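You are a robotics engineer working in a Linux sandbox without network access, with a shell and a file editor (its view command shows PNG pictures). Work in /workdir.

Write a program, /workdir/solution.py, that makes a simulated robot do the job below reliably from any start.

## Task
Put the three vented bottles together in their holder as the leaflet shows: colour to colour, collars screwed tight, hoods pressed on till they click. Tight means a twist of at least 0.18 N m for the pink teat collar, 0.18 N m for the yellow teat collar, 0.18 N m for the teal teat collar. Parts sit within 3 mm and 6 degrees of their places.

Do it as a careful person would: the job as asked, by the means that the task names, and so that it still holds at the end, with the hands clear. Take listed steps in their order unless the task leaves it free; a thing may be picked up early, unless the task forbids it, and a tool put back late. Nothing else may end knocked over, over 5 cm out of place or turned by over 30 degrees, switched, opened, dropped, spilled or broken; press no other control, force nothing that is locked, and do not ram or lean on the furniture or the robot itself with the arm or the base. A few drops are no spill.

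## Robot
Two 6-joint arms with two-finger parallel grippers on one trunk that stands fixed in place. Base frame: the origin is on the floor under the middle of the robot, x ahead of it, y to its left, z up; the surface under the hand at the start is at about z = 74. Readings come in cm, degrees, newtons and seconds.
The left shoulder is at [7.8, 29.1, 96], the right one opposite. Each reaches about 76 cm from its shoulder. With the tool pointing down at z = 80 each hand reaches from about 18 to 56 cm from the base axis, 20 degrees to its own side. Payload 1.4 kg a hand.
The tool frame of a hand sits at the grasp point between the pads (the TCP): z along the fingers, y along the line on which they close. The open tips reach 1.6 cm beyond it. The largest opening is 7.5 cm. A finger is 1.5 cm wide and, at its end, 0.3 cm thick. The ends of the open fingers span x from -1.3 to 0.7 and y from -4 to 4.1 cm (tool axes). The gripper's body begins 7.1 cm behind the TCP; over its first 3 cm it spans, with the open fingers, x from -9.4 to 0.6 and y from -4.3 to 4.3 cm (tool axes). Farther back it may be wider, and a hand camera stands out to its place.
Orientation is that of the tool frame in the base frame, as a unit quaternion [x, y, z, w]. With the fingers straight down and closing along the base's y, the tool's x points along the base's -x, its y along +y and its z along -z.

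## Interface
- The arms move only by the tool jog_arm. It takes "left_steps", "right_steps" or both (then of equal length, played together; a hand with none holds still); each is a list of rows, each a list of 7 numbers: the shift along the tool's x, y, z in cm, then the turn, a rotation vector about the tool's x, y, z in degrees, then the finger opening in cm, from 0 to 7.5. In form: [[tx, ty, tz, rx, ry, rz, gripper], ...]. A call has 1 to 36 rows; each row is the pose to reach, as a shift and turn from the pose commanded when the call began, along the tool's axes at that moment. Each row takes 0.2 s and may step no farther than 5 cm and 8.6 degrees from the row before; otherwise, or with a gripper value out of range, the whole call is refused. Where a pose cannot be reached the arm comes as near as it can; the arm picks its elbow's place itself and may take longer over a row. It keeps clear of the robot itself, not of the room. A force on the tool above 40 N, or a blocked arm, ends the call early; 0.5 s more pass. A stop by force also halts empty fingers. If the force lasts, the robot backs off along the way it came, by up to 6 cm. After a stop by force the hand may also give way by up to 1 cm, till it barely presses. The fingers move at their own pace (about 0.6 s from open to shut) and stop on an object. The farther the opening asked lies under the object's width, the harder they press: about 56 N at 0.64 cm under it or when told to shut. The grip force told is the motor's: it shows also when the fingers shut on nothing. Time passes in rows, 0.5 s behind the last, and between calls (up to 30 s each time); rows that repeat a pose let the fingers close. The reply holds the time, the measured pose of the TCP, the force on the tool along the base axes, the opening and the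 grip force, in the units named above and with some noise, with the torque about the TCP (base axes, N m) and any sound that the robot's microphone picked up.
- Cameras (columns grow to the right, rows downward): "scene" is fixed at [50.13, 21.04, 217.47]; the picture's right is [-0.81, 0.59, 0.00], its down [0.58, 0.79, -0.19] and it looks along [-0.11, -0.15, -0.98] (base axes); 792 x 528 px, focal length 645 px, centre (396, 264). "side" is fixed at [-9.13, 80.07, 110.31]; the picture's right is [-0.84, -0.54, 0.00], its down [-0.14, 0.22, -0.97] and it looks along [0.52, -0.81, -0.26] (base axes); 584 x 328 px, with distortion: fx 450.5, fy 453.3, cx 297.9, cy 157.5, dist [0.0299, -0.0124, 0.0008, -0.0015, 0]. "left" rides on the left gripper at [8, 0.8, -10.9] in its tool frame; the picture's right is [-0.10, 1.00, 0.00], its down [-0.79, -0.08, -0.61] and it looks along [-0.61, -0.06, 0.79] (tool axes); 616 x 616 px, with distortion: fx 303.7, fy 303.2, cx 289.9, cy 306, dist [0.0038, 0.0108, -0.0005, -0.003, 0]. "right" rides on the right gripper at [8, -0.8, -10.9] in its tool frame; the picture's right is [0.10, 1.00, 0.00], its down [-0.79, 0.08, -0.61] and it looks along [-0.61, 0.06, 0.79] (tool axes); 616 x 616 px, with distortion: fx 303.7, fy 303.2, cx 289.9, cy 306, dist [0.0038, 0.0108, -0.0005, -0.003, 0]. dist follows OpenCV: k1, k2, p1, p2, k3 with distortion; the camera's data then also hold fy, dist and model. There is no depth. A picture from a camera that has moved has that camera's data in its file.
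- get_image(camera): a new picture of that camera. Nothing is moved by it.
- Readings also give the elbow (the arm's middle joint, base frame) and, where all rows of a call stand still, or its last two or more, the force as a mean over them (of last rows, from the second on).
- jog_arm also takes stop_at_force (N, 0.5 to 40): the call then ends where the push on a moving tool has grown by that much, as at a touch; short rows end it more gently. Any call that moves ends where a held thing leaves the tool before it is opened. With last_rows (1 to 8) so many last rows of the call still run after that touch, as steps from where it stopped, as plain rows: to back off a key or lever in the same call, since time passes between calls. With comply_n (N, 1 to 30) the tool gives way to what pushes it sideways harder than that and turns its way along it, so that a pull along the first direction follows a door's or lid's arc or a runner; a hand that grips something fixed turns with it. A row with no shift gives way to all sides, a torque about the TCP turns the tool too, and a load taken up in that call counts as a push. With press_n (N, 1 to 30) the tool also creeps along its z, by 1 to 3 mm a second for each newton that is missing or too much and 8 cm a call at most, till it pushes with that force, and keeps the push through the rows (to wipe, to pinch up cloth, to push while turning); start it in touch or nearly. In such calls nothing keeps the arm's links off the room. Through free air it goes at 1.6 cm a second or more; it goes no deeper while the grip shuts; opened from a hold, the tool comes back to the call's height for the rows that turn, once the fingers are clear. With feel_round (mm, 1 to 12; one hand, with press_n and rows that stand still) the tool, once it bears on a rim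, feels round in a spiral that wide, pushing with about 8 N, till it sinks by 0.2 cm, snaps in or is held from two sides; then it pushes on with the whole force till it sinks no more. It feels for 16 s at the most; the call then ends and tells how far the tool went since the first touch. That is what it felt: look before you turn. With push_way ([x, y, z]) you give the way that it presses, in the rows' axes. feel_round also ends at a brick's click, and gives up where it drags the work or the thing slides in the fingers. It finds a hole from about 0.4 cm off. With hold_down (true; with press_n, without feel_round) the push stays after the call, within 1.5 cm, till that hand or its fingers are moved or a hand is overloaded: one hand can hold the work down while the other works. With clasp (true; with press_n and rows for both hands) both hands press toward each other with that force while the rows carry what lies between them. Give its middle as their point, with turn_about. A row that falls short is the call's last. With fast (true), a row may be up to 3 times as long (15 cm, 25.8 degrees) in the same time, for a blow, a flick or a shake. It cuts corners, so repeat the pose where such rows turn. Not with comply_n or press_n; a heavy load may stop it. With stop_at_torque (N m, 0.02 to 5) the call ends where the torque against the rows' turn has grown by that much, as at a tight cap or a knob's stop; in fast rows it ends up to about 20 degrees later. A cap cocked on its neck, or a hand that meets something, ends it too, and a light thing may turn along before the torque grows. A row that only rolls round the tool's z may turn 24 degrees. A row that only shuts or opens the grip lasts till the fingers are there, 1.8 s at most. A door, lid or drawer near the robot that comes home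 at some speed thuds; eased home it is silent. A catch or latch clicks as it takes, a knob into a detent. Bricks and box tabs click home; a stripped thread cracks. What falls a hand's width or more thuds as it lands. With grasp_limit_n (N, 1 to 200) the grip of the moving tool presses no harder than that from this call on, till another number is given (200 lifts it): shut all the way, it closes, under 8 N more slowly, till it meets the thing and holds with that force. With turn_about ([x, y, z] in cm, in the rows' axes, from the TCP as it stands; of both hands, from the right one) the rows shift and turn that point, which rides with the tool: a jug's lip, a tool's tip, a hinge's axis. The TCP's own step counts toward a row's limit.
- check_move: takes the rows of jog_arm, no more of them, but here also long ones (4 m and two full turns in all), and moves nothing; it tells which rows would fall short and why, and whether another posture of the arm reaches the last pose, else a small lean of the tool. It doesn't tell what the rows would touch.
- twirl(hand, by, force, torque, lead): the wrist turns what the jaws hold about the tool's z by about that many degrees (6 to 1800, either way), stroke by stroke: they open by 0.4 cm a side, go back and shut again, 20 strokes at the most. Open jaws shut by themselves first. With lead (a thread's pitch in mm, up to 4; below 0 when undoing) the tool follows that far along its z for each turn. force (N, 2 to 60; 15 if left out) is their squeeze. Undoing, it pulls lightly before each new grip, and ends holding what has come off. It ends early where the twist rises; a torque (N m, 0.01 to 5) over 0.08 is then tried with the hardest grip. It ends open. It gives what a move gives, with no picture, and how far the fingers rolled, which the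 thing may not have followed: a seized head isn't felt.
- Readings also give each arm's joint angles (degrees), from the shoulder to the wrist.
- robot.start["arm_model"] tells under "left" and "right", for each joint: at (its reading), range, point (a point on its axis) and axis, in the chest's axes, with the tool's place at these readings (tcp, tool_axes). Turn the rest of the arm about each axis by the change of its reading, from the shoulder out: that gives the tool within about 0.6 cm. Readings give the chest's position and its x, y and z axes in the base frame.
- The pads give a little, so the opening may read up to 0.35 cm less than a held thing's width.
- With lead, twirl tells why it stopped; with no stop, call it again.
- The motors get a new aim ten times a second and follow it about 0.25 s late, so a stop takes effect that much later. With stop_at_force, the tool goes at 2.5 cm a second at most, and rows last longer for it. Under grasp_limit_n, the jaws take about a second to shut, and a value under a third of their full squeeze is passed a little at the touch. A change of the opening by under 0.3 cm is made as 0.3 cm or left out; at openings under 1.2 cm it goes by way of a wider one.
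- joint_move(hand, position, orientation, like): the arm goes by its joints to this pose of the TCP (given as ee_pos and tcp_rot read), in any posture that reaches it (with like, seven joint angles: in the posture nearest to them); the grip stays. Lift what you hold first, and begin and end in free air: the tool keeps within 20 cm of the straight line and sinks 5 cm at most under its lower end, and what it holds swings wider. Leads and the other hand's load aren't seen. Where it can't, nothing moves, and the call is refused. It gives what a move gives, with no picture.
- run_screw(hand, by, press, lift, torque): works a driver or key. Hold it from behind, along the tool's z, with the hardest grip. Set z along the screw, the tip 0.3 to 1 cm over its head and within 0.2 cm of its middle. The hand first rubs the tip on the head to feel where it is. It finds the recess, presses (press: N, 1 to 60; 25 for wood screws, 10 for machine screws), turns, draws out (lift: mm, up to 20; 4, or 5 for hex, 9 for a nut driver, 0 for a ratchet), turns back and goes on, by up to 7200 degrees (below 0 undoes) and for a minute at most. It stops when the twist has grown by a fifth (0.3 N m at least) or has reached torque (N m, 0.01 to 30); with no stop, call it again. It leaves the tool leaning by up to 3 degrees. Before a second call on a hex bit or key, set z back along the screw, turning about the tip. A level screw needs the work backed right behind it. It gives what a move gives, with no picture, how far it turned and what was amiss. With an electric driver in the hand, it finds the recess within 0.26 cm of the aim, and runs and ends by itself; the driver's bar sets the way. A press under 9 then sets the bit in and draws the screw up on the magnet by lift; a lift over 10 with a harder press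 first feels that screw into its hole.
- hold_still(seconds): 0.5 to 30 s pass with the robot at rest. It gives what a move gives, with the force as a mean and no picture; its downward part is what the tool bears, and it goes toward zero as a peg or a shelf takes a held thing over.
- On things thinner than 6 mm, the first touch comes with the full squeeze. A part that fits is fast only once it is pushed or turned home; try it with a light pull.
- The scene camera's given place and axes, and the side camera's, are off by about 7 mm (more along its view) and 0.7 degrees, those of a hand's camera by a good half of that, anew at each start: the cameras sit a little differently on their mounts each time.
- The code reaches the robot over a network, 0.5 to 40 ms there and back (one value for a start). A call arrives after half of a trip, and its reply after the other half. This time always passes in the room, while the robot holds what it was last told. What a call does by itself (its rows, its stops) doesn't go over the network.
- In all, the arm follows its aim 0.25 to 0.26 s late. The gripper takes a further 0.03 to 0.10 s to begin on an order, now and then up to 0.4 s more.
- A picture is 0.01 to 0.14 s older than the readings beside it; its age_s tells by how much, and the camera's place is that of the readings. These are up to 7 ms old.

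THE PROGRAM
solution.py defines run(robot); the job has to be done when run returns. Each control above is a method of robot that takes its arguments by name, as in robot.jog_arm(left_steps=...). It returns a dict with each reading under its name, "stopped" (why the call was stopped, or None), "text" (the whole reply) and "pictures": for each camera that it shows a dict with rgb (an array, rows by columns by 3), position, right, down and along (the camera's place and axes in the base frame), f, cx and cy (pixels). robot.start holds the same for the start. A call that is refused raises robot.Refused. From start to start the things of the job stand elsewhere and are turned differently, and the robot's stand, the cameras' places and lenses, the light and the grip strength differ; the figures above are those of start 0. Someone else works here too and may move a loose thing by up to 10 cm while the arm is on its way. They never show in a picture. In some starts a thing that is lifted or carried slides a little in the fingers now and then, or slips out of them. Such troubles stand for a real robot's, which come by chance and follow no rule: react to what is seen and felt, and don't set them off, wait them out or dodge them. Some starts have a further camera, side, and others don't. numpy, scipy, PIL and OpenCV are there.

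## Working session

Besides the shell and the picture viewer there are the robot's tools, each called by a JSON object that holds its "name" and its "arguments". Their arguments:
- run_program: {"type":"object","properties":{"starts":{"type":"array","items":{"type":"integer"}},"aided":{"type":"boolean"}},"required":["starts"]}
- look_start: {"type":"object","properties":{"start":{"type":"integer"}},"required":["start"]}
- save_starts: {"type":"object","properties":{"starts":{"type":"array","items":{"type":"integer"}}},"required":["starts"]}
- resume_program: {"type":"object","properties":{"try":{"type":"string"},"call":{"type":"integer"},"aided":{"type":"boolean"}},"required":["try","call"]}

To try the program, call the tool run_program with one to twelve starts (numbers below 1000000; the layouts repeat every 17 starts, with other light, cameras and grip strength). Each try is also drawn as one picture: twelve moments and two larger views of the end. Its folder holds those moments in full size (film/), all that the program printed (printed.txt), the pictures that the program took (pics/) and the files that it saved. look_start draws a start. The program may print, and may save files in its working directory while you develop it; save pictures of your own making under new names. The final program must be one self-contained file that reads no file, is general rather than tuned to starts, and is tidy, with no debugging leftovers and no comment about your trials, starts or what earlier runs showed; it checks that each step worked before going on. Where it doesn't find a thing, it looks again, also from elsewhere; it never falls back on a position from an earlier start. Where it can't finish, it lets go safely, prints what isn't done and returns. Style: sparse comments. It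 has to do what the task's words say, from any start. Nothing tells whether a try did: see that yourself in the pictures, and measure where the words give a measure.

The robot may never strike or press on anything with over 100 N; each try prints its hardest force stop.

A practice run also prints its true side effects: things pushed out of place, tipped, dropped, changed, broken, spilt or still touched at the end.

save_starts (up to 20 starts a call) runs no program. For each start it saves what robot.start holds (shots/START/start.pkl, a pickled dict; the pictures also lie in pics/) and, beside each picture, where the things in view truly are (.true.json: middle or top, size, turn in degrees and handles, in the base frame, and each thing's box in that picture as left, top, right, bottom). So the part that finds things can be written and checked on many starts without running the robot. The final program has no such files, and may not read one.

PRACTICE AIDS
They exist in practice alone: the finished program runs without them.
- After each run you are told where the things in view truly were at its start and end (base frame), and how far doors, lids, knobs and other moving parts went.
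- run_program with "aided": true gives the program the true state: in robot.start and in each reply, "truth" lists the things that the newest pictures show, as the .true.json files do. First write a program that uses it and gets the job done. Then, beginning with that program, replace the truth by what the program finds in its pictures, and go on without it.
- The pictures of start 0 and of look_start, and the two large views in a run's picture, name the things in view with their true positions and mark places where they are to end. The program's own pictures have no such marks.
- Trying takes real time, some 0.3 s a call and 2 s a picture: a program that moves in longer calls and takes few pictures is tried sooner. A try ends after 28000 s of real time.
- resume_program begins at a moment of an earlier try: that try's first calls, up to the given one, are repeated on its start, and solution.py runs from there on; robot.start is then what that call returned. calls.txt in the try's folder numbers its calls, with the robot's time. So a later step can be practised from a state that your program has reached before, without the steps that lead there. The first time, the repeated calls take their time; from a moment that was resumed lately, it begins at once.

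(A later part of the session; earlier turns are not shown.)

```bash
cd /workdir/dev; cat p6_parts.py p7_scene.py
```

```text
# ---------------------------------------------------------------- the parts

class Kind(NamedTuple):
    profile: list  # (radius, height, paint from here on); "own" stands for the part's own colour
    rest: float  # height of its foot where it waits
    seat: float  # height of its foot once it is set in place
    rim: float  # height of what its foot has to pass over on the way there
    poise: float  # height of its foot for the last lining up
    play: float  # how far off it may be then
    pinch: float  # where it is gripped, above its foot
    opening: float
    squeeze: float
    width: float  # what the jaws read on it


BOTTLE = Kind([(0, 0, "pale"), (2.18, 0, "pale"), (2.4, 0.3, "pale"), (2.42, 5.6, "own"), (2.42, 7.8, "pale"),
               (2.39, 8.05, "pale"), (1.77, 8.8, "pale"), (1.77, 10.38, "pale"), (0, 10.38, "pale")],
              TABLE, TABLE + 1.1, HOLDER_TOP, HOLDER_TOP + 1, 0.14, 6.4, OPEN, 25, 4.6)
VENT = Kind([(0, 0, "own"), (0.36, 0, "own"), (0.36, 6.0, "own"), (1.2, 7.6, "own"), (1.2, 8.48, "own"),
             (1.71, 8.48, "own"), (1.71, 8.67, "own"), (0.9, 8.67, "own"), (0.9, 10.04, "own"), (0, 10.04, "own")],
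            TABLE + 1.2, TABLE + 3.0, TABLE + 11.5, TABLE + 12.5, 0.25, 9.55, 3.6, 18, 1.66)
COLLAR = Kind([(0, 0, "own"), (2.24, 0, "own"), (2.24, 1.35, "own"), (1.93, 1.45, "own"), (1.92, 2.0, "own"),
               (1.44, 2.0, "pale"), (1.49, 2.53, "pale"), (1.34, 3.08, "pale"), (0.86, 3.78, "pale"),
               (0.53, 4.22, "pale"), (0.59, 4.74, "pale"), (0.35, 5.15, "pale"), (0, 5.15, "pale")],
              TABLE, TABLE + 10.85, TABLE + 13.1, TABLE + 12.2, 0.08, 1.0, 7.0, 30, 4.35)
HOOD = Kind([(0, 0, "own"), (2.24, 0, "own"), (2.18, 2.43, "own"), (1.8, 4.2, "own"), (1.33, 4.6, "own"),
             (0, 4.6, "own")],
            TABLE, TABLE + 11.7, TABLE + 15.5, TABLE + 16.5, 0.18, 1.6, 7.0, 25, 4.25)
KINDS = {"bottle": BOTTLE, "vent": VENT, "collar": COLLAR, "hood": HOOD}
STAND_TOP = TABLE + 9.7


class Part:
    def __init__(self, name, colour):
        self.name, self.colour = name, colour
        self.paint = "blue" if name == "vent" else colour
        self.profile = self.kind.profile
        self.foot, self.axis, self.home = None, UP, None
        self.placed = self.fast = False
        self.turned = self.sunk = 0.0

    def __str__(self):
        return f"vent for the {self.colour} bottle" if self.kind is VENT else f"{self.colour} {self.name}"

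    @property
    def kind(self):
        return KINDS[self.name]

    @property
    def radius(self):
        return max(corner[0] for corner in self.profile)

    @property
    def height(self):
        return self.profile[-1][1]

    def point(self, height):
        return self.foot + height * self.axis

    def at(self, foot, axis=UP):
        other = copy.copy(self)
        other.foot, other.axis = np.array(foot, float), axis
        return other

    def topped(self, top):
        """This part and another one that sits on it, as one turned body."""
        lift, shown = (top.foot - self.foot) @ self.axis, top.profile[5 if top.kind is VENT else 1:]
        added = [(radius, height + lift, top.paint if paint == "own" and top.kind is VENT else paint)
                 for radius, height, paint in shown]
        kept = [corner for corner in self.profile if corner[1] < added[0][1] - 0.03]
        whole = copy.copy(self)
        whole.profile = kept + [(kept[-1][0], added[0][1], kept[-1][2])] + added
        return whole


def contour(profile, colour, eye, gap=0.15):
    """The edges that a turned part shows to an eye, in the part's frame, in the form fit_outline takes."""
    shape = np.array([corner[:2] for corner in profile], float)
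    paints = [colour if corner[2] == "own" else corner[2] for corner in profile]
    steps = np.diff(shape, axis=0)
    normals = unit(steps[:, ::-1] * [1, -1])
    distance, towards = np.hypot(*eye[:2]) + 1e-6, np.arctan2(eye[1], eye[0])
    lift = normals[:, 0] * shape[:-1, 0] + normals[:, 1] * (shape[:-1, 1] - eye[2])
    spans = np.arccos(np.clip(lift / np.maximum(normals[:, 0] * distance, 1e-9), -1, 1))
    edges = []

    def add(radius, height, angles, tangent, normal, paint):
        radial = circle(1, 0, towards + angles)
        around = circle(1, 0, towards + angles + np.pi / 2)
        points = radial * np.reshape(radius, (-1, 1)) + np.reshape(height, (-1, 1)) * UP
        along = around if tangent is None else radial * tangent[0] + UP * tangent[1]
        edges.append((points, along, radial * normal[0] + UP * normal[1], paint))

    def arc(k, first, last, normal, paint):
        count = int((last - first) * shape[k, 0] / gap)
        if count:
            angles = first + (last - first) * (np.arange(count) + 0.5) / count
            add(*shape[k], np.r_[angles, -angles], None, normal, paint)

    for k, (step, normal, span) in enumerate(zip(steps, normals, spans)):
        count = int(np.linalg.norm(step) / gap)
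        if 0 < span < np.pi and count:
            run = np.tile(shape[k] + (np.arange(count)[:, None] + 0.5) / count * step, (2, 1))
            add(*run.T, np.repeat([span, -span], count), step, normal, paints[k])
        if k:
            if steps[k - 1, 0] * step[1] - steps[k - 1, 1] * step[0] > 0:
                paint = paints[k] if span > spans[k - 1] else paints[k - 1]
                arc(k, *sorted(spans[k - 1:k + 1]), normal + normals[k - 1], paint)
            if paints[k] != paints[k - 1]:
                paint, outward = (paints[k], -steps[k - 1]) if paints[k - 1] == "pale" else (paints[k - 1], step)
                arc(k, 0, min(spans[k - 1:k + 1]), outward, paint)
    outline = []
    for paint in sorted(set(paints)):
        group = [edge[:3] for edge in edges if edge[3] == paint]
        if group:
            points, tangents, outward = map(np.concatenate, zip(*group))
            rays = points[:, None] + unit(eye - points)[:, None] * np.arange(0.2, 7, 0.2)[:, None]
            inside = np.hypot(rays[..., 0], rays[..., 1]) < np.interp(rays[..., 2], shape[:, 1], shape[:, 0]) - 0.04
            clear = ~inside.any(1)
            if clear.any():
                outline.append((points[clear], tangents[clear], outward[clear], paint))
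    return outline


def slices(view, part, lowest=0.0):
    """The part as convex patches of the picture, the farthest first, each with its paint."""
    angles, axes = np.radians(np.arange(0, 360, 20)), upright(part.axis)
    profile = part.profile
    rings = view.project(np.array([circle(radius, height, angles) for radius, height, _ in profile]) @ axes.T + part.foot)
    patches = [(cv2.convexHull(np.round(8 * rings[k:k + 2]).astype(np.int32).reshape(-1, 2)), profile[k][2])
               for k in range(len(profile) - 1)
               if profile[k + 1][1] > profile[k][1] and part.point(profile[k + 1][1])[2] > lowest]
    return patches if (view.position - part.point(part.height / 2)) @ part.axis > 0 else patches[::-1]


def painted(view, part, lowest=0.0):
    """Rows and columns of the pixels in which the part shows its own colour."""
    patches = slices(view, part, lowest) or slices(view, part)
    corners = np.concatenate([patch for patch, _ in patches]).reshape(-1, 2) // 8
    low, high = np.clip(corners.min(0), 0, view.size - 1), np.clip(corners.max(0) + 2, 1, view.size)
    canvas = np.zeros(np.maximum(high - low, 1)[::-1], np.uint8)
    for patch, paint in patches:
        cv2.fillConvexPoly(canvas, patch - 8 * low.astype(np.int32), int(paint == "own"), shift=3)
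    rows, columns = np.nonzero(canvas)
    clear = view.hidden[rows + low[1], columns + low[0]] == 0
    return rows[clear] + low[1], columns[clear] + low[0]


def behind(view, parts):
    """The same picture, with all that these parts hide masked out."""
    view = copy.copy(view)
    view.hide([patch / 8 for part in parts if (part.point(part.height / 2) - view.position) @ view.axes[:, 2] > 6
               for patch, _ in slices(view, part)], 2)
    return view


def fit_part(view, part, spread, doubt, frame=np.eye(3), lowest=0.0, pivot=None):
    """Refines a part's pose by shifts along the frame's axes and turns about its first two.

    Edges below the lowest height are left out. Returns the moved part and how well it matches, from 0 to 1.
    """
    pivot = part.point(part.kind.pinch) if pivot is None else pivot
    facing = upright(part.axis)

    def pose(x):
        turn = rot(frame[:, :2] @ x[3:])
        return pivot + frame @ x[:3] + turn @ (part.foot - pivot), turn @ facing

    def outline(x):
        foot, axes = pose(x)
        edges = contour(part.profile, part.paint, axes.T @ (view.position - foot))
        keeps = [edge[0] @ axes[2] + foot[2] > lowest for edge in edges]
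        return [(*(array[keep] for array in edge[:3]), edge[3]) for edge, keep in zip(edges, keeps) if keep.any()]

    def place(x, points):
        foot, axes = pose(x)
        return view.project(points @ axes.T + foot)

    x, _, matched, shown = fit_outline(view, outline, place, np.zeros(5), spread, reaches_for(view, pivot, doubt))
    foot, axes = pose(x)
    moved = part.at(foot, axes[:, 2])
    patch = view.maps[part.paint][painted(view, moved, lowest)]
    filled = patch.mean() if len(patch) > 10 else 0.0
    return moved, matched * min(1, shown / 0.35) * min(1, filled / 0.6)


def blobs(view, paint):
    """Patches of one colour, as the rows and columns of their pixels."""
    mask = ((view.maps[paint] > 0.5) & (view.hidden == 0)).astype(np.uint8)
    count, labels, stats, _ = cv2.connectedComponentsWithStats(cv2.morphologyEx(mask, cv2.MORPH_CLOSE, np.ones((3, 3))))
    return [np.nonzero(labels == k) for k in range(1, count) if stats[k, cv2.CC_STAT_AREA] >= 25]


def overlap(first, second):
    common = len(np.intersect1d(first[0] * 4096 + first[1], second[0] * 4096 + second[1], assume_unique=True))
    return common / (len(first[0]) + len(second[0]) - common)


def cover(view, part, blob, lowest):
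    """Slides a part sideways until its colour covers a blob; returns it and how far the two overlap."""
    def spot(pixels):
        return view.ground(np.array([pixels[1].mean(), pixels[0].mean()]), part.point(part.kind.pinch)[2])

    target = spot(blob)
    if target is None or not (10 < target[0] < 78 and abs(target[1]) < 62):
        return part, 0.0
    part = part.at(target - part.axis * part.kind.pinch, part.axis)
    for _ in range(3):
        pixels = painted(view, part, lowest)
        at = spot(pixels) if 0.25 < len(pixels[0]) / len(blob[0]) < 5 else None
        if at is None:
            return part, 0.0
        part = part.at(part.foot + target - at, part.axis)
    return part, overlap(painted(view, part, lowest), blob)


def reaches_for(view, point, doubt):
    """How far to look for edges, in pixels, in each round of a fit that starts this many cm off."""
    scale = view.focal[0] / np.linalg.norm(point - view.position)
    return np.maximum(doubt * scale * np.array([1, 0.7, 0.4, 0.2, 0, 0]), 2)


def explain(view, part, blob):
    """The part, waiting upright where it best accounts for a blob, and the quality of that match."""
    lowest = STAND_TOP + 0.05 if part.kind is VENT else 0.0
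    guess, share = cover(view, part.at([0, 0, part.kind.rest]), blob, lowest)
    if share < 0.2:
        return guess, 0.0
    fitted, quality = fit_part(view, guess, [2, 2, 0.1, 0.5, 0.5], 0.9, lowest=lowest)
    return fitted, quality * min(1, overlap(painted(view, fitted, lowest), blob) / 0.75)


# ---------------------------------------------------------------- keeping clear

def hand_balls(arm, width, laden=False):
    """The hand and what it holds as balls (x, y, z, radius) in the tool frame."""
    balls = [[x, side * (width / 2 + out), z, radius] for side in (-1, 1) for z, xs, out, radius in (
        (1.0, [0], 0.15, 0.5), (-0.5, [0, -1.5], 0.2, 0.6), (-2, [0, -1.5, -2.8], 0.35, 0.7),
        (-3.6, [-0.2, -2, -4], 0.7, 0.9), (-5.8, [-0.6, -3, -5.5, -8], 1.1, 1.3)) for x in xs]
    balls += [[x, y, -8, 1.5] for x in (-0.8, -4.4, -8) for y in (-3, 0, 3)]
    balls += [[-4.4, 0, z, 3.3] for z in (-11, -14, -17)] + [[-4.4, 0, -21, 5]]
    balls += [[8.6, 0.8 * arm.side, -11.7, 2], [5.5, 0, -12.5, 1.3], [2.5, 0, -13, 1.3]]
    if laden and arm.held:
        foot, axis = arm.hold
        size = min(arm.held.radius, arm.held.height / 2)
        balls += [[*(foot + height * axis), size] for height in np.linspace(size - 0.5, arm.held.height - size, 4)]
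    return np.array(balls)


def arm_balls(arm):
    """The whole arm where it stands, as balls in the base frame."""
    position, axes, points, _ = arm.true_chain(arm.joints)
    balls = hand_balls(arm, arm.opening, True)
    links = np.concatenate([np.linspace(points[k], points[k + 1], 8) for k in (1, 2, 3)])
    return np.r_[np.c_[balls[:, :3] @ axes.T + position, balls[:, 3]], np.c_[links, np.full(len(links), 4.5)]]


def trunk_gap(arm, joints):
    """How far the hand stays from the zone round the trunk that the robot will not enter, by its own reckoning."""
    position, axes = arm.chain(joints)[:2]
    balls = hand_balls(arm, OPEN)
    return (box_gap(balls[:, :3] @ axes.T + position, [0, 0, 60], [16.5, 44, 26]) - balls[:, 3]).min()


def pinching(point, axes, offset=0.0):
    """The tool pose that has this point between the ends of the pads, or is offset from there away from the trunk."""
    return point - axes[:, 2] + offset * axes[0, 1] * axes[:, 1], axes


def box_gap(points, middle, half):
    return np.linalg.norm(np.maximum(np.abs(points - middle) - half, 0), axis=-1)


def cylinder_gap(points, foot, axis, radius, height):
    along = (points - foot) @ axis
    radial = np.linalg.norm(points - foot - along[..., None] * axis, axis=-1)
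    return np.hypot(np.maximum(radial - radius, 0), np.maximum(np.abs(along - height / 2) - height / 2, 0))


class Scene(Rig):
    """Knows where things are, and finds free ways between them."""

    def __init__(self, robot):
        super().__init__(robot)
        self.parts = {(name, colour): Part(name, colour) for name in KINDS for colour in COLOURS}
        self.stand, self.barred = [], []

    def call(self, tool, **arguments):
        reply = super().call(tool, **arguments)
        self.align()
        return reply

    def other(self, arm):
        return self.right if arm is self.left else self.left

    def holding(self, part):
        return next((arm for arm in self.arms if arm.held is part), None)

    def hole(self, colour):
        return on_holder(self.holder, [HOLE_AT[colour], 0, 0])[:2]

    def stack(self, colour):
        return [part for part in self.parts.values() if part.colour == colour and part.placed]

    def whole(self, colour):
        """A bottle with all that has been put on it."""
        whole = self.parts["bottle", colour]
        for part in self.stack(colour):
            whole = whole if part.kind is BOTTLE else whole.topped(part)
        return whole

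    def shape(self, part):
        return self.whole(part.colour) if part.kind is BOTTLE else part
< truncated lines 316-367 >
...lift * UP, poses[k][1], low)
            gap = 0 if high is None else trunk_gap(arm, low)
            if gap > 0.4:
                best = min(best, (costs[k] + (max(56 - high[2], 0) / 11) ** 2 + 8 * max(1.3 - gap, 0) ** 2, headings[k]))
        return best

    def travel(self, arm, position, axes):
        """Goes to a pose, rising on the way as far as needed to pass over everything."""
        if not self.other(arm).parked and not self.other(arm).held:
            self.park(self.other(arm))
        self.cross(arm, np.asarray(position, float), axes)

    def cross(self, arm, position, axes):
        def above(at, facing, height):
            inward = np.r_[unit((arm.points[0] - at)[:2]), 0]
            vias = (np.r_[at[:2], height] + pull * inward for pull in range(0, 16, 2))
            return next(((via, facing) for via in vias if arm.solve(via, facing, margin=1) is not None), (at, facing))

        ends, options = (arm.tool(arm.goal), (position, axes)), []
        for height in np.arange(max(ends[0][0][2], position[2]), 112, 2):
            path = [arm.goal]
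            for at, facing in (above(*ends[0], height), above(*ends[1], height), ends[1]):
                if np.abs(at - arm.tool(path[-1])[0]).max() + np.abs(facing - arm.tool(path[-1])[1]).max() > 0.02:
                    path += path[1:][-1:] + self.route(arm, path[-1], at, facing)
            poses = [arm.tool(joints) for joints in path]
            room, points = self.room(arm, poses, max(arm.width, arm.opening), moving=True), np.array([at for at, _ in poses])
            need = np.min([room[k] - 0.1 + 0.3 * np.linalg.norm(points - points[k], axis=1) for k in (0, -1)], 0)
            options.append((np.maximum(np.minimum(need, 1.8) - room, 0).sum(), height, path))
            if options[-1][0] == 0:
                break
        note('      cross', arm.name, position, [(round(o[0], 1), round(o[1])) for o in options][-3:])  #D
        self.follow(arm, min(options)[2])

    def park(self, arm):
        self.cross(arm, np.array([28.0, arm.side * 40, 101]), attitude(arm.side * 20, 5))
        arm.parked = True

    def park_both(self):
        """Parks the hands, first the one that stands farther from the holder."""
        for arm in sorted(self.arms, key=lambda arm: -abs(arm.tool()[0][1])):
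            if not arm.parked:
                self.park(arm)

    # -------- finding things

    def set_holder(self, holder):
        for colour in COLOURS:
            bottle = self.parts["bottle", colour]
            if bottle.placed:
                bottle.foot, bottle.axis = np.r_[on_holder(holder, [HOLE_AT[colour], 0, 0])[:2], BOTTLE.seat], UP
        self.holder = holder
        self.align()

    def prepare(self):
        """Finds the holder and calibrates both arms on it."""
        self.park_both()
        for _ in range(4):
            self.holder = find_holder(self.overview())
            if self.holder is None:
                for arm in self.arms:
                    self.move(arm, [22, arm.side * 48, 104], attitude(arm.side * 45, 5))
                continue
            good = True
            for arm in self.arms:
                good = self.calibrate(arm) and good
                self.park(arm)
            if good:
                return
        raise Trouble("the holder is not seen clearly")

    def explore(self):
        for side, names in ((-1, ("collar", "hood")), (1, ("bottle", "vent"))):
            self.survey([part for part in self.parts.values() if part.name in names], self.spots(side))

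    def clear_view(self, view, subject):
        """The picture with the parts in front of this one masked out."""
        def distance(part):
            return np.linalg.norm(part.point(part.height / 2) - view.position)

        own = self.stack(subject.colour) if subject.kind is BOTTLE else []
        return behind(view, [part for part in self.known() if distance(part) < distance(subject) and part not in own
                             and (part.name, part.colour) != (subject.name, subject.colour)])

    def sightings(self, view):
        """What each coloured patch of a picture is most likely to be, among the parts that are still loose."""
        loose = self.loose()
        view = behind(view, [part for part in self.known() if part not in loose])
        view.hide([view.project(on_holder(self.holder, list(itertools.product((-12.3, 12.3), (-4.3, 4.3), (0, -3.7)))))], 0)
        found = []
        for paint in {part.paint for part in loose}:
            kinds = {part.name: part for part in loose if part.paint == paint}.values()
            for blob in blobs(view, paint):
                seen, quality = max((explain(view, part, blob) for part in kinds), key=lambda match: match[1])
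                if quality > 0.35 and unit(view.position - seen.foot)[2] > 0.5:
                    found.append((seen, quality, quality / np.linalg.norm(view.position - seen.foot) ** 2))
        return found

    def lookout(self, spot, used):
        """A hand and a pose from which a spot on the table is seen slantwise, unlike the poses already used."""
        target, options = np.r_[spot, TABLE + 5], []
        for arm, x, y, offset in itertools.product(self.arms, range(27, 52, 6), range(-4, 53, 7), range(-90, 91, 30)):
            position = np.array([x, arm.side * y, 101.0])
            if np.linalg.norm(position[:2] - spot) < 24:
                axes = attitude(arm.azimuth(position) + offset, 15)
                ray = unit(target - position - axes @ arm.mount[0])
                aside = tilt_of(rot([0, 15, 0]) @ axes.T @ ray)
                cost = (aside / 15) ** 2 + ((tilt_of(-ray) - 36) / 9) ** 2 + (offset / 90) ** 2 + (arm.distance(target) / 40) ** 2
                cost += sum(4 * np.exp(-(np.linalg.norm(ray - earlier) / 0.4) ** 2)
                            for place, earlier in used if np.linalg.norm(place - spot) < 8)
                options.append((cost, arm, position, axes, ray))
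        for _, arm, position, axes, ray in sorted(options, key=lambda option: option[0]):
            if arm.solve(position, axes, margin=5) is not None and self.room(arm, [(position, axes)], OPEN)[0] > 2:
                used.append((spot, ray))
                return arm, position, axes
        return None

    def survey(self, wanted, spots):
        """Looks at these spots in turn, and closer at what shows up, until the wanted parts have been seen twice."""
        found, used, spots = self.sightings(self.overview()), [], [np.array(spot, float) for spot in spots]
        while spots and len(used) < 24:
            missing = [(part.name, part.paint) for part in wanted if part.foot is None]
            hints = [seen.foot[:2] for seen, *_ in found if (seen.name, seen.paint) in missing and len(used) > 1
                     and all(np.linalg.norm(seen.foot - part.foot) > 2 for part in self.known())
                     and sum(np.linalg.norm(seen.foot[:2] - place) < 3 for place, _ in used) < 2]
            lookout = hints and self.lookout(hints[0], used) or self.lookout(spots.pop(0), used)
            if lookout:
                self.travel(*lookout)
                found += self.sightings(self.look(lookout[0]))
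                self.assign(found)
                if all(part.foot is not None for part in wanted):
                    return True
        return False

    def assign(self, found):
        """Gives each loose part the place at which most sightings of its like agree."""
        taken = []
        for part in self.loose():
            alike = [match for match in found if (match[0].name, match[0].paint) == (part.name, part.paint)
                     and all(np.linalg.norm(match[0].foot - foot) > 3 for foot in taken)]
            groups = [[match for match in alike if np.linalg.norm(match[0].foot - seen.foot) < 2] for seen, *_ in alike]
            best = max(groups, key=lambda group: sum(match[1] for match in group), default=[])
            if sum(match[1] for match in best) > 1.05:
                part.foot = np.average([match[0].foot for match in best], 0, [match[2] for match in best])
                part.foot[2], part.axis = part.kind.rest, UP
                taken.append(part.foot)
                if part.kind is VENT and all(np.linalg.norm(part.foot[:2] - slot) > 1.5 for slot in self.stand):
                    self.stand.append(part.foot[:2])
            elif part.kind is VENT and any(part.foot is not None and np.linalg.norm(part.foot - foot) < 3 for foot in taken):
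                part.foot = None
            note('      at', part, part.foot, [round(m[1], 2) for m in best], off(part))  #D

    @staticmethod
    def spots(side):
        return [(x, side * y) for x, y in ((32, 28), (50, 28), (32, 28), (50, 28), (36, 10), (44, 42), (54, 10), (28, 40))]

    def search(self, part, near=None):
        """Looks for a part round the place where it was, then all over the table."""
        part.foot = None
        side = 1 if near is None or near[1] > 0 else -1
        spots = ([] if near is None else [near[:2]] * 3) + self.spots(side) + self.spots(-side)
        if not self.survey([part], spots):
            raise Trouble(f"the {part} is nowhere to be seen")

    def notice(self, view):
        """Takes note of loose parts that a picture shows to have been moved, and tells whether there are any."""
        moved = False
        for seen, quality, _ in self.sightings(view):
            part = self.parts[seen.name, seen.colour]
            if (quality > 0.7 and part.kind is not VENT and part.foot is not None and np.linalg.norm(seen.foot - part.foot) < 14
                    and all(np.linalg.norm(seen.foot - other.foot) > 2 for other in self.known())):
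                note('      moved', part, seen.foot - part.foot, quality, off(seen))  #D
                part.foot, part.axis, moved = seen.foot, seen.axis, True
        return moved

    def see_holder(self, view):
        """Measures the holder anew in a hand's picture, if that shows enough of it."""
        holder, quality = fit_holder(behind(view, self.known()), self.holder, (14, 9, 5, 3, 2), 0.2)
        note('      holder', holder - self.holder, quality)  #D
        if quality > 0.5:
            self.set_holder(holder)
        return quality > 0.5

    def fit_stack(self, view, colour, spread, doubt):
        """How far the top of a placed bottle is seen from where it is thought to be, or None if it is not there."""
        whole = self.whole(colour)
        top = whole.point(whole.height - 1.5)
        seen, quality = fit_part(self.clear_view(view, whole), whole, spread, doubt, lowest=HOLDER_TOP + 0.3, pivot=top)
        note('      stack', colour, seen.point(whole.height - 1.5) - top, seen.axis, quality, off(self.parts['bottle', colour].at(seen.foot, seen.axis)))  #D
        return seen.point(whole.height - 1.5) - top if quality > 0.45 else None

    def see_seat(self, view, colour):
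        """The middle of the place where the next part of this colour goes, as this picture shows it."""
        found, bottle = self.see_holder(view), self.parts["bottle", colour]
        if bottle.placed:
            shift = self.fit_stack(view, colour, [0.3, 0.3, 0.1, 0.5, 0.5], 0.5)
            found = shift is not None
            if found:
                bottle.foot = bottle.foot + shift * [1, 1, 0]
                self.align()
        if not found:
            raise Trouble(f"the {colour} place is not where it was")
        return self.seat(colour)

    def seat(self, colour):
        bottle = self.parts["bottle", colour]
        return bottle.foot[:2] if bottle.placed else self.hole(colour)

    def watch(self, arm, target):
        """Brings the free hand to where its camera sees this hand's work from the side."""
        helper, facing, options = self.other(arm), heading_of(arm.tool()[1]), []
        for offset, rise, slant in itertools.product(range(-70, 71, 10), (0, 3, 6, 10), (44, 52, 60)):
            pose = self.viewpoint(helper, target, max(target[2] + 11, 94) + rise, offset, slant - 15, 15)
            along = np.cos(np.radians(heading_of(pose[1]) - facing))
            options.append(((along / 0.4) ** 2 + (offset / 50) ** 2 + ((60 - slant) / 12) ** 2 + (rise / 6) ** 2, pose))
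        for cost, pose in sorted(options, key=lambda option: option[0]):
            if helper.solve(*pose, margin=5) is not None and self.room(helper, [pose], OPEN, moving=True)[0] > 3:
                note('   watch', helper.name, pose[0], heading_of(pose[1]), tilt_of(-pose[1][:, 2]), 'vs', facing, cost)  #D
                helper.width = OPEN
                return self.cross(helper, *pose)
        raise Trouble(f"the {helper.name} hand cannot get a side view")

    def side_view(self, arm, part):
        """A picture from the free hand, its camera's place corrected by the seat that a part is meant for."""
        helper = self.other(arm)
        if helper.parked:
            self.watch(arm, np.r_[self.seat(part.colour), part.kind.rim + 1])
        view = self.look(helper)
        arm.screen(view)
        holder, quality = fit_holder(behind(view, self.known()), self.holder, (12, 8, 5, 3, 2), 0.2)
        shift = None
        if quality > 0.5:
            shift = on_holder(holder, [HOLE_AT[part.colour], 0, 0]) - np.r_[self.hole(part.colour), HOLDER_TOP]
        note('      side holder', shift, quality)  #D
        if self.parts["bottle", part.colour].placed:
            view.position = view.position - (0 if shift is None else shift)
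            shift = self.fit_stack(view, part.colour, [0.4, 0.4, 0.3, 0.3, 0.3], 0.8)
        if shift is None:
            raise Trouble(f"the {helper.name} hand does not see the {part.colour} place")
        view.position = view.position - shift
        return view

    def see_held(self, arm):
        """Measures from the side how the held part sits between the fingers."""
        part, (position, axes) = arm.held, arm.tool()
        shape, pivot, across = self.shape(part), position + axes[:, 2], axes[:, 1]
        view = self.clear_view(self.side_view(arm, part), part)
        frame, fits = np.stack([unit(np.cross(across, part.axis)), across, part.axis], 1), []
        for swing, drop in itertools.product((0, 12, -12, 26, -26), (0, 0.9, 1.8)):
            turn = rot(swing * across)
            guess = shape.at(pivot + turn @ (part.foot - pivot) - drop * UP, turn @ part.axis)
            fits.append(fit_part(view, guess, [0.5, 0.01, 0.6, 0.05, 6], 0.7, frame, pivot=pivot))
            if max(quality for _, quality in fits) > 0.75 - 0.02 * len(fits) and len(fits) > 1:
                break
        seen, quality = max(fits, key=lambda fit: fit[1])
        note('      held', part, (seen.point(part.kind.pinch) - part.point(part.kind.pinch)) @ frame, (seen.axis @ frame)[:2] * 57, [round(float(f[1]), 2) for f in fits], off(part.at(seen.foot, seen.axis)))  #D
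        if quality < 0.35:
            raise Trouble(f"the {part} is not seen in the hand")
        arm.take(part, seen.foot, seen.axis)
```

```bash
cd /workdir/dev; sed -n 72,135p p7_scene.py
```

```text
        Headings near the shunned bearing cost more. The cost is infinite if there is no way.
        """
        azimuth = arm.azimuth(pose_at(0)[0])
        offsets = np.arange(-100, 101, 10) if headings is None else wrap(np.array(headings) - azimuth)
        headings = azimuth + offsets
        poses = [pose_at(heading) for heading in headings]
        room = self.room(arm, poses, width, ignore)
        costs = (offsets / 50) ** 2 + 3 * np.maximum(2.2 - room, 0) ** 2
        costs += [sum(6 for name, at, facing in self.barred if name == arm.name and np.linalg.norm(at - position) < 8
                      and np.linalg.norm(rotvec(facing.T @ axes)) < 12) for position, axes in poses]
        if shun is not None:
            costs += 1.5 * np.exp(-(np.sin(np.radians(headings - shun)) / 0.45) ** 2)
        best = np.inf, None
        for k in np.argsort(costs):
            low = arm.solve(*poses[k]) if room[k] > 0.4 and costs[k] < best[0] else None
            high = None if low is None else arm.solve(poses[k][0] + lift * UP, poses[k][1], low)
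            gap = 0 if high is None else trunk_gap(arm, low)
            if gap > 0.4:
                best = min(best, (costs[k] + (max(56 - high[2], 0) / 11) ** 2 + 8 * max(1.3 - gap, 0) ** 2, headings[k]))
        return best

    def travel(self, arm, position, axes):
        """Goes to a pose, rising on the way as far as needed to pass over everything."""
        if not self.other(arm).parked and not self.other(arm).held:
            self.park(self.other(arm))
        self.cross(arm, np.asarray(position, float), axes)

    def cross(self, arm, position, axes):
        def above(at, facing, height):
            inward = np.r_[unit((arm.points[0] - at)[:2]), 0]
            vias = (np.r_[at[:2], height] + pull * inward for pull in range(0, 16, 2))
            return next(((via, facing) for via in vias if arm.solve(via, facing, margin=1) is not None), (at, facing))

        ends, options = (arm.tool(arm.goal), (position, axes)), []
        for height in np.arange(max(ends[0][0][2], position[2]), 112, 2):
            path = [arm.goal]
            for at, facing in (above(*ends[0], height), above(*ends[1], height), ends[1]):
                if np.abs(at - arm.tool(path[-1])[0]).max() + np.abs(facing - arm.tool(path[-1])[1]).max() > 0.02:
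                    path += path[1:][-1:] + self.route(arm, path[-1], at, facing)
            poses = [arm.tool(joints) for joints in path]
            room, points = self.room(arm, poses, max(arm.width, arm.opening), moving=True), np.array([at for at, _ in poses])
            need = np.min([room[k] - 0.1 + 0.3 * np.linalg.norm(points - points[k], axis=1) for k in (0, -1)], 0)
            options.append((np.maximum(np.minimum(need, 1.8) - room, 0).sum(), height, path))
            if options[-1][0] == 0:
                break
        note('      cross', arm.name, position, [(round(o[0], 1), round(o[1])) for o in options][-3:])  #D
        self.follow(arm, min(options)[2])

    def park(self, arm):
        self.cross(arm, np.array([28.0, arm.side * 40, 101]), attitude(arm.side * 20, 5))
        arm.parked = True

    def park_both(self):
        """Parks the hands, first the one that stands farther from the holder."""
        for arm in sorted(self.arms, key=lambda arm: -abs(arm.tool()[0][1])):
            if not arm.parked:
                self.park(arm)

    # -------- finding things

    def set_holder(self, holder):
        for colour in COLOURS:
            bottle = self.parts["bottle", colour]
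```

```bash
cd /workdir/dev; cat p8_job.py main.py
```

```text
# ---------------------------------------------------------------- the job

THREAD_TURN, THREAD_PITCH = 660, 0.4
TIGHT = 0.38
ATTEMPTS = 5


class Job(Scene):
    def plan(self, part):
        """The arm, the tool axes and the sideways offset with which a part can be picked up and set in its place."""
        kind = part.kind
        pinch, seat = part.point(kind.pinch), np.r_[self.hole(part.colour), kind.seat + kind.pinch]
        for arm in sorted(self.arms, key=lambda arm: arm.distance(pinch)):
            options = []
            for lean in range(15, 50, 5):
                placing = self.stance(arm, lambda h: pinching(seat, attitude(h, lean)), kind.rim + 2.8 - kind.seat,
                                      kind.opening, self.stack(part.colour) + [part], self.holder[2])[0]
                for offset in (0, 0.5, 1.0) if kind.pinch < 2 and pinch[0] < 27 else (0,):
                    cost, heading = self.stance(arm, lambda h: pinching(pinch, attitude(h, lean), offset),
                                                self.headroom(part), min(kind.opening + offset, OPEN), [part])
                    if cost + placing < np.inf:
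                        options.append((cost + placing + ((lean - 25) / 12) ** 2 + 2 * offset, heading, lean, offset))
            if options:
                _, heading, lean, offset = min(options)
                note('   plan', part, arm.name, np.array(min(options)), arm.azimuth(pinch), arm.distance(pinch))  #D
                return arm, attitude(heading, lean), offset
        raise Trouble(f"no hand can take the {part} to its place")

    @staticmethod
    def headroom(part):
        return 9.8 if part.kind is VENT else part.height - part.kind.pinch + 2.2

    def pick(self, part):
        kind = part.kind
        for _ in range(5):
            if part.foot is None:
                self.search(part, part.home)
            arm, axes, offset = self.plan(part)
            arm.width, part.home = min(kind.opening + offset, OPEN), part.foot
            self.travel(arm, *pinching(part.point(part.height + 2.2), axes, offset))
            view = self.look(arm)
            if self.notice(view):
                continue
            seen, quality = fit_part(self.clear_view(view, part), self.shape(part), [1, 1, 0.08, 1, 1], 0.8,
                                     lowest=STAND_TOP if kind is VENT else 0)
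            note('   pick', part, seen.foot - part.foot, quality, off(seen))  #D
            part.foot = seen.foot if quality > 0.5 else None
            if quality > 0.5 and np.linalg.norm(seen.foot - part.home) < (0.4 if seen.foot[0] < 32 else 1):
                break
        else:
            raise Trouble(f"the {part} does not stay where it is seen")
        position = pinching(part.point(kind.pinch), axes, offset)[0]
        self.creep(arm, position + (part.height - kind.pinch + 1) * UP, axes)
        self.creep(arm, position, axes)
        self.grip(arm, 0, kind.squeeze)
        note('   grip', arm.tool()[0] - position, arm.opening)  #D
        if abs(arm.opening - kind.width) > 0.45:
            self.let_go(arm, part)
            raise Trouble(f"the {part} was not gripped")
        position, axes = arm.tool()
        arm.take(part, part.foot - axes[:, 1] * ((part.point(kind.pinch) - position) @ axes[:, 1]), part.axis)
        self.rise(arm, 9.8 if kind is VENT else 4)
        return arm

    def let_go(self, arm, part):
        """Opens the hand and draws it up clear of a part."""
        arm.held = None
        self.grip(arm, min(max(part.kind.opening, arm.opening + 1.5), OPEN))
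        top = max(other.point(other.height)[2] for other in self.stack(part.colour) + [part]
                  if np.linalg.norm(other.foot[:2] - part.foot[:2]) < 2)
        self.rise(arm, max(top + 3 - arm.tool()[0][2], 3))

    def hover(self, arm, spot, low, high):
        """Carries the held part to this height over a spot, with a heading in which it can be lowered."""
        part = arm.held
        _, heading = self.stance(arm, lambda h: arm.carrying(np.r_[spot, low], h), high - low, part.kind.opening,
                                 self.stack(part.colour), self.holder[2])
        if heading is None:
            raise Trouble(f"the {part} cannot be brought to its place as it is held")
        self.travel(arm, *arm.carrying(np.r_[spot, high], heading))
        return heading

    def put(self, arm):
        """Sets the held part in its place; where it hangs up, tries again a little to the side."""
        part = arm.held
        heading = self.hover(arm, self.seat(part.colour), part.kind.seat, part.kind.rim + 2.5)
        for nudge in ([0, 0], [0, 0], [-0.15, 0], [0.15, 0], [0, 0.15], [0, -0.15], [-0.3, 0], [0.3, 0]):
            self.line_up(arm, heading, rot([0, 0, heading])[:2, :2] @ nudge)
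            if self.lower(arm):
                self.let_go(arm, part)
                return self.check(arm, part)
        raise Trouble(f"the {part} does not go down into its place")

    def line_up(self, arm, heading, nudge):
        """Brings the held part upright just over its seat, watched by both hands."""
        part, kind = arm.held, arm.held.kind
        for attempt in range(7):
            seat = self.see_seat(self.look(arm), part.colour) + nudge
            self.see_held(arm)
            miss, tilt = np.linalg.norm(part.foot[:2] - seat), tilt_of(part.axis)
            note('   over', part, part.foot[:2] - seat, part.foot[2] - kind.poise, tilt, off(part, seat))  #D
            if attempt and miss < kind.play + 0.025 * attempt and tilt < 2 + 0.3 * attempt and part.foot[2] < kind.poise + 0.5:
                return
            height = kind.poise if miss < 0.7 and tilt < 5 else kind.rim + 1.5
            if part.foot[2] < kind.rim < height:
                self.rise(arm, height - part.foot[2])
            self.settle(arm, *arm.carrying(np.r_[seat, height], heading))
        raise Trouble(f"the {part} cannot be lined up")

    def lower(self, arm):
        """Lowers the held part straight down, and tells whether it went all the way."""
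        part, kind, (position, axes) = arm.held, arm.held.kind, arm.tool(arm.goal)
        position = position - (position + axes @ arm.hold[0])[2] * UP
        stages = [(kind.rim - 1.0, 0)] if kind.poise > kind.rim else []
        for height, push in stages + [(kind.seat + 0.25, 0) if kind is VENT else (kind.seat, 2)]:
            self.creep(arm, position + height * UP, axes, 0.7, push)
            note('   down', part.foot[:2] - self.seat(part.colour), part.foot[2] - height, arm.force)  #D
            if part.foot[2] > height + (0.38 if kind is COLLAR else 0.55):
                self.creep(arm, position + (kind.poise + 0.3) * UP, axes)
                return False
        self.play(arm, [arm.goal])
        return True

    def put_back(self, arm):
        """Returns the held part to where it was picked up."""
        part = arm.held
        heading = self.hover(arm, part.home[:2], part.kind.rest, part.kind.rest + self.headroom(part) + 1)
        self.creep(arm, *arm.carrying(np.r_[part.home[:2], part.kind.rest + 0.2], heading))
        self.let_go(arm, part)

    def check(self, arm, part):
        """Looks whether a part sits in its place, and notes it as placed or loose."""
        views, part.placed = [self.look(arm)], False
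        expected = self.shape(part).at(np.r_[self.see_seat(views[0], part.colour), part.kind.seat])
        if not self.other(arm).parked:
            views.append(self.side_view(arm, part))
        for view in views:
            seen, quality = fit_part(self.clear_view(view, expected), expected, [0.2, 0.2, 0.4, 3, 3], 0.6,
                                     lowest=VENT.rim if part.kind is VENT else HOLDER_TOP + 0.3)
            shift = seen.point(part.kind.pinch) - expected.point(part.kind.pinch)
            note('   check', part, shift, tilt_of(seen.axis), quality, off(part.at(seen.foot, seen.axis)))  #D
            part.foot, part.axis = seen.foot, seen.axis
            if quality < 0.45 or np.linalg.norm(shift[:2]) > 0.5 or abs(shift[2]) > 0.5 or tilt_of(seen.axis) > 7:
                raise Trouble(f"the {part} does not sit in its place")
        part.placed = True
        self.set_holder(self.holder)

    def install(self, part):
        self.put(self.holding(part) or self.pick(part))

    def turning(self, arm, point, lean, first, last, step=6):
        """Joint angles that turn the pinch about a vertical through a point, between two headings."""
        path = [None]
        for heading in np.linspace(first, last, int(abs(last - first) / step) + 2):
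            path.append(arm.solve(*pinching(point, attitude(heading, lean)), path[-1], margin=1))
            if path[-1] is None:
                raise Trouble(f"the {arm.name} hand cannot turn there")
        return path[1:]

    def screw(self, collar):
        """Runs a collar down its thread in the holder, then tightens it with the other hand on the bottle."""
        bottle = self.parts["bottle", collar.colour]
        point = np.r_[self.hole(collar.colour), COLLAR.seat + COLLAR.pinch]
        arm = min(self.arms, key=lambda arm: arm.distance(point))
        azimuth = arm.azimuth(point)
        for lean, span in ((20, 70), (25, 70), (25, 55), (30, 55), (30, 40), (35, 40), (35, 25)):
            poses = [pinching(point, attitude(azimuth + offset, lean)) for offset in np.linspace(-span, span, 9)]
            ends = [arm.solve(*poses[k]) for k in (0, -1)] + [arm.solve(poses[-1][0] + 7 * UP, poses[-1][1])]
            if (all(joints is not None for joints in ends) and min(ends[0][2], ends[1][2]) > 45
                    and self.room(arm, poses, 6.5, self.stack(collar.colour)).min() > 0.8):
                break
        first, last = azimuth + span, azimuth - span
        note('   screw', arm.name, lean, span, arm.distance(point))  #D
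        arm.width = 6.5
        self.travel(arm, *pinching(point + 6.3 * UP, attitude(first, lean)))
        point[:2] = self.see_seat(self.look(arm), collar.colour)
        self.settle(arm, *pinching(point + 5.5 * UP, attitude(first, lean)), 0.15)
        self.creep(arm, *pinching(point - collar.sunk * UP, attitude(first, lean)))
        while True:
            self.grip(arm, 0)
            if abs(arm.opening - COLLAR.width) > 0.35:
                self.let_go(arm, collar)
                raise Trouble(f"the {collar} was not gripped for turning")
            stroke = np.clip(THREAD_TURN - collar.turned, 30, 2 * span)
            path = self.turning(arm, point - collar.sunk * UP, lean, first, first - stroke)
            self.play(arm, path[:1] * 3 + path + path[-1:] * 4, [4, 8] + [11] * (len(path) + 2) + [6, 0, 0])
            collar.turned += stroke
            collar.sunk = min(collar.turned / 360 * THREAD_PITCH, 0.6)
            note('   stroke', collar.turned, arm.tool()[0] + arm.tool()[1][:, 2] - point, arm.torque)  #D
            if collar.turned >= THREAD_TURN:
                break
            self.grip(arm, 6.5)
            path = self.turning(arm, point - collar.sunk * UP, lean, last, first, 7.5)
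            self.play(arm, path + path[-1:])
        arm.take(bottle, bottle.foot, UP)
        bottle.placed = False
        mark('run down ' + collar.colour)  #D
        self.tighten(arm, collar)

    def tighten(self, arm, collar):
        """Lifts the bottle by its collar, twists the two against each other and sets the bottle back."""
        bottle, helper = arm.held, self.other(arm)
        self.rise(arm, 5, 1.0)
        foot = np.array([30.0, arm.side * 8, 91.5])
        self.travel(arm, *arm.carrying(foot, arm.azimuth(foot) + 20))
        axes = attitude(helper.azimuth(foot), 80)
        helper.width = OPEN
        self.cross(helper, *pinching(bottle.point(2.2) - 7 * axes[:, 2], axes))
        view, whole = self.look(helper), self.whole(bottle.colour)
        seen, quality = max((fit_part(view, whole.at(whole.foot - drop * UP, whole.axis), [1, 1, 1, 3, 3], 1.2)
                             for drop in (0, 1.2)), key=lambda fit: fit[1])
        note('   meet', seen.foot - bottle.foot, seen.axis, quality, off(bottle.at(seen.foot, seen.axis)))  #D
        if quality < 0.35:
            raise Trouble(f"the {helper.name} hand does not see the {bottle}")
        try:
            self.creep(helper, *pinching(seen.point(2.2) - 4 * axes[:, 2], axes))
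            self.creep(helper, *pinching(seen.point(2.2), axes))
            self.grip(helper, 0, 35)
            note('   helper', helper.opening, helper.force, arm.force)  #D
            mark('both ' + collar.colour)  #D
            if abs(helper.opening - BOTTLE.width) < 0.45:
                collar.fast = self.twist(arm, collar)
        finally:
            self.grip(helper, OPEN)
            if helper.adrift:
                self.resync(helper, helper.tool()[0] - axes[:, 2], axes)
            self.creep(helper, *pinching(seen.point(2.2) - 7 * axes[:, 2], axes), 2)
        self.put(arm)
        if not collar.fast:
            raise Trouble(f"the {collar} has not come tight")

    def twist(self, arm, collar):
        """Turns the held collar by small steps until both wrists feel that it is tight."""
        def moment(hand):
            return hand.torque[2] - np.cross(hand.tool()[1][:, 2], hand.force)[2] / 100

        def turn(angle):
            self.play(arm, [arm.solve(*pinching(point, rot([0, 0, -angle]) @ axes), arm.goal, margin=0.5)] * 3)

        helper, (position, axes) = self.other(arm), arm.tool(arm.goal)
        point, angle, idle, tight = position + axes[:, 2], 0.0, moment(helper), False
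        while not tight and angle < 70:
            angle += 2.5 if moment(arm) < TIGHT / 2 else 1.0
            turn(angle)
            tight = moment(arm) > TIGHT and idle - moment(helper) > 0.27 or moment(arm) > 0.65
            note('   twist', angle, moment(arm), idle - moment(helper), arm.force, helper.force, wrap(heading_of(arm.tool()[1]) - heading_of(axes)))  #D
        note(turns(collar))  #D
        turn(angle - 4)
        return tight

    def press(self, hood):
        """Pushes on the top of a hood with the shut fingers until it clicks."""
        top = hood.point(hood.height)
        arm = min(self.arms, key=lambda arm: arm.distance(top))

        def touching(point, axes):
            return point - axes @ [0.5, 0, 1.55], axes

        options = []
        for lean in range(10, 36, 5):
            cost, heading = self.stance(arm, lambda h: touching(top, attitude(h, lean)), 3.5, 0, self.stack(hood.colour),
                                        self.holder[2])
            options.append((cost + ((lean - 10) / 10) ** 2, lean, heading))
        cost, lean, heading = min(options)
        if heading is None:
            raise Trouble(f"no hand can press on the {hood}")
        axes, arm.width = attitude(heading, lean), OPEN
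        self.travel(arm, *touching(top + 3 * UP, axes))
        top[:2] = self.see_seat(self.look(arm), hood.colour)
        self.grip(arm, 0, 20)
        self.settle(arm, *touching(top + 1.2 * UP, axes), 0.12)
        self.creep(arm, *touching(top, axes), 0.5)
        self.heard, force = "", 4
        while force < 24 and not hood.fast:
            force += 2.5
            self.play(arm, [arm.goal] * 4, force)
            hood.fast = "snap" in self.heard or "click" in self.heard
            note('   press', lean, force, arm.force, arm.tool()[0] - touching(top, axes)[0], hood.fast)  #D
        self.play(arm, [arm.goal] * 4, np.linspace(force, 0, 4))
        self.rise(arm, 3)
        self.grip(arm, OPEN)
        self.check(arm, hood)
        if not hood.fast:
            raise Trouble(f"the {hood} has not clicked")

    def recover(self):
        """Gets both hands out of the way after a step went wrong, and looks where the holder is."""
        for arm in self.arms:
            if not arm.parked:
                part = arm.held
                self.grip(arm, *((0, part.kind.squeeze) if part else (OPEN,)))
                if part and arm.opening < part.kind.width / 2:
                    part.home, part.foot, arm.held = part.foot, None, None
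                    self.grip(arm, OPEN)
                if arm.adrift:
                    self.barred.append((arm.name, *arm.tool()))
                    self.resync(arm, arm.tool()[0] + UP, arm.tool()[1])
                self.rise(arm, max(arm.held.kind.rim + 2 - arm.held.foot[2], 1) if arm.held else 3)
        self.park_both()
        holder = find_holder(self.overview())
        if holder is not None and (np.abs(wrap(holder - self.holder)) > [1.2, 1.2, 5]).any():
            self.set_holder(holder)

    def steps(self):
        """The leaflet's steps in their order, each as what to do and to which part."""
        steps = []
        for name in KINDS:
            side = np.sign(sum(part.foot[1] for part in self.known() if part.name == name))
            for colour in sorted(COLOURS, key=lambda colour: self.hole(colour)[1] * side):
                steps.append((self.install, self.parts[name, colour]))
                if name in ("collar", "hood"):
                    steps.append((self.screw if name == "collar" else self.press, self.parts[name, colour]))
        return steps

    def undone(self):
        return [(step, part) for step, part in self.steps() if not (part.placed if step == self.install else part.fast)]

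    def work(self):
        if self.holder is None: self.prepare(); self.explore()  #D
        steps, failures, abandoned = self.steps(), {}, set()
        while True:
            undone = self.undone()
            step, part = next((item for item in steps if item in undone and item[1].colour not in abandoned), (None, None))
            if step is None:
                return
            mark(f'{step.__name__} {part.name} {part.colour}')  #D
            try:
                step(part)
            except (Trouble, self.robot.Refused) as trouble:
                print(f"A step went wrong: {trouble}.")
                inspect(part)  #D
                failures[step, part] = failures.get((step, part), 0) + 1
                if failures[step, part] == ATTEMPTS:
                    abandoned.add(part.colour)
                steps.sort(key=lambda item: (list(KINDS).index(item[1].name), item[1] is part and not self.holding(part)))
                self.attempt(self.recover)
                for arm in self.arms:
                    if arm.held and failures[step, part] > 1 and (step == self.install or part.colour in abandoned):
                        self.attempt(self.put_back, arm)

    def attempt(self, step, *arguments):
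        try:
            step(*arguments)
        except (Trouble, self.robot.Refused) as trouble:
            print(f"A step went wrong: {trouble}.")
def experiment(g, spy):
    g.work()
    g.park_both()
    print('UNDONE', [(s.__name__, str(p)) for s, p in g.undone()])
```

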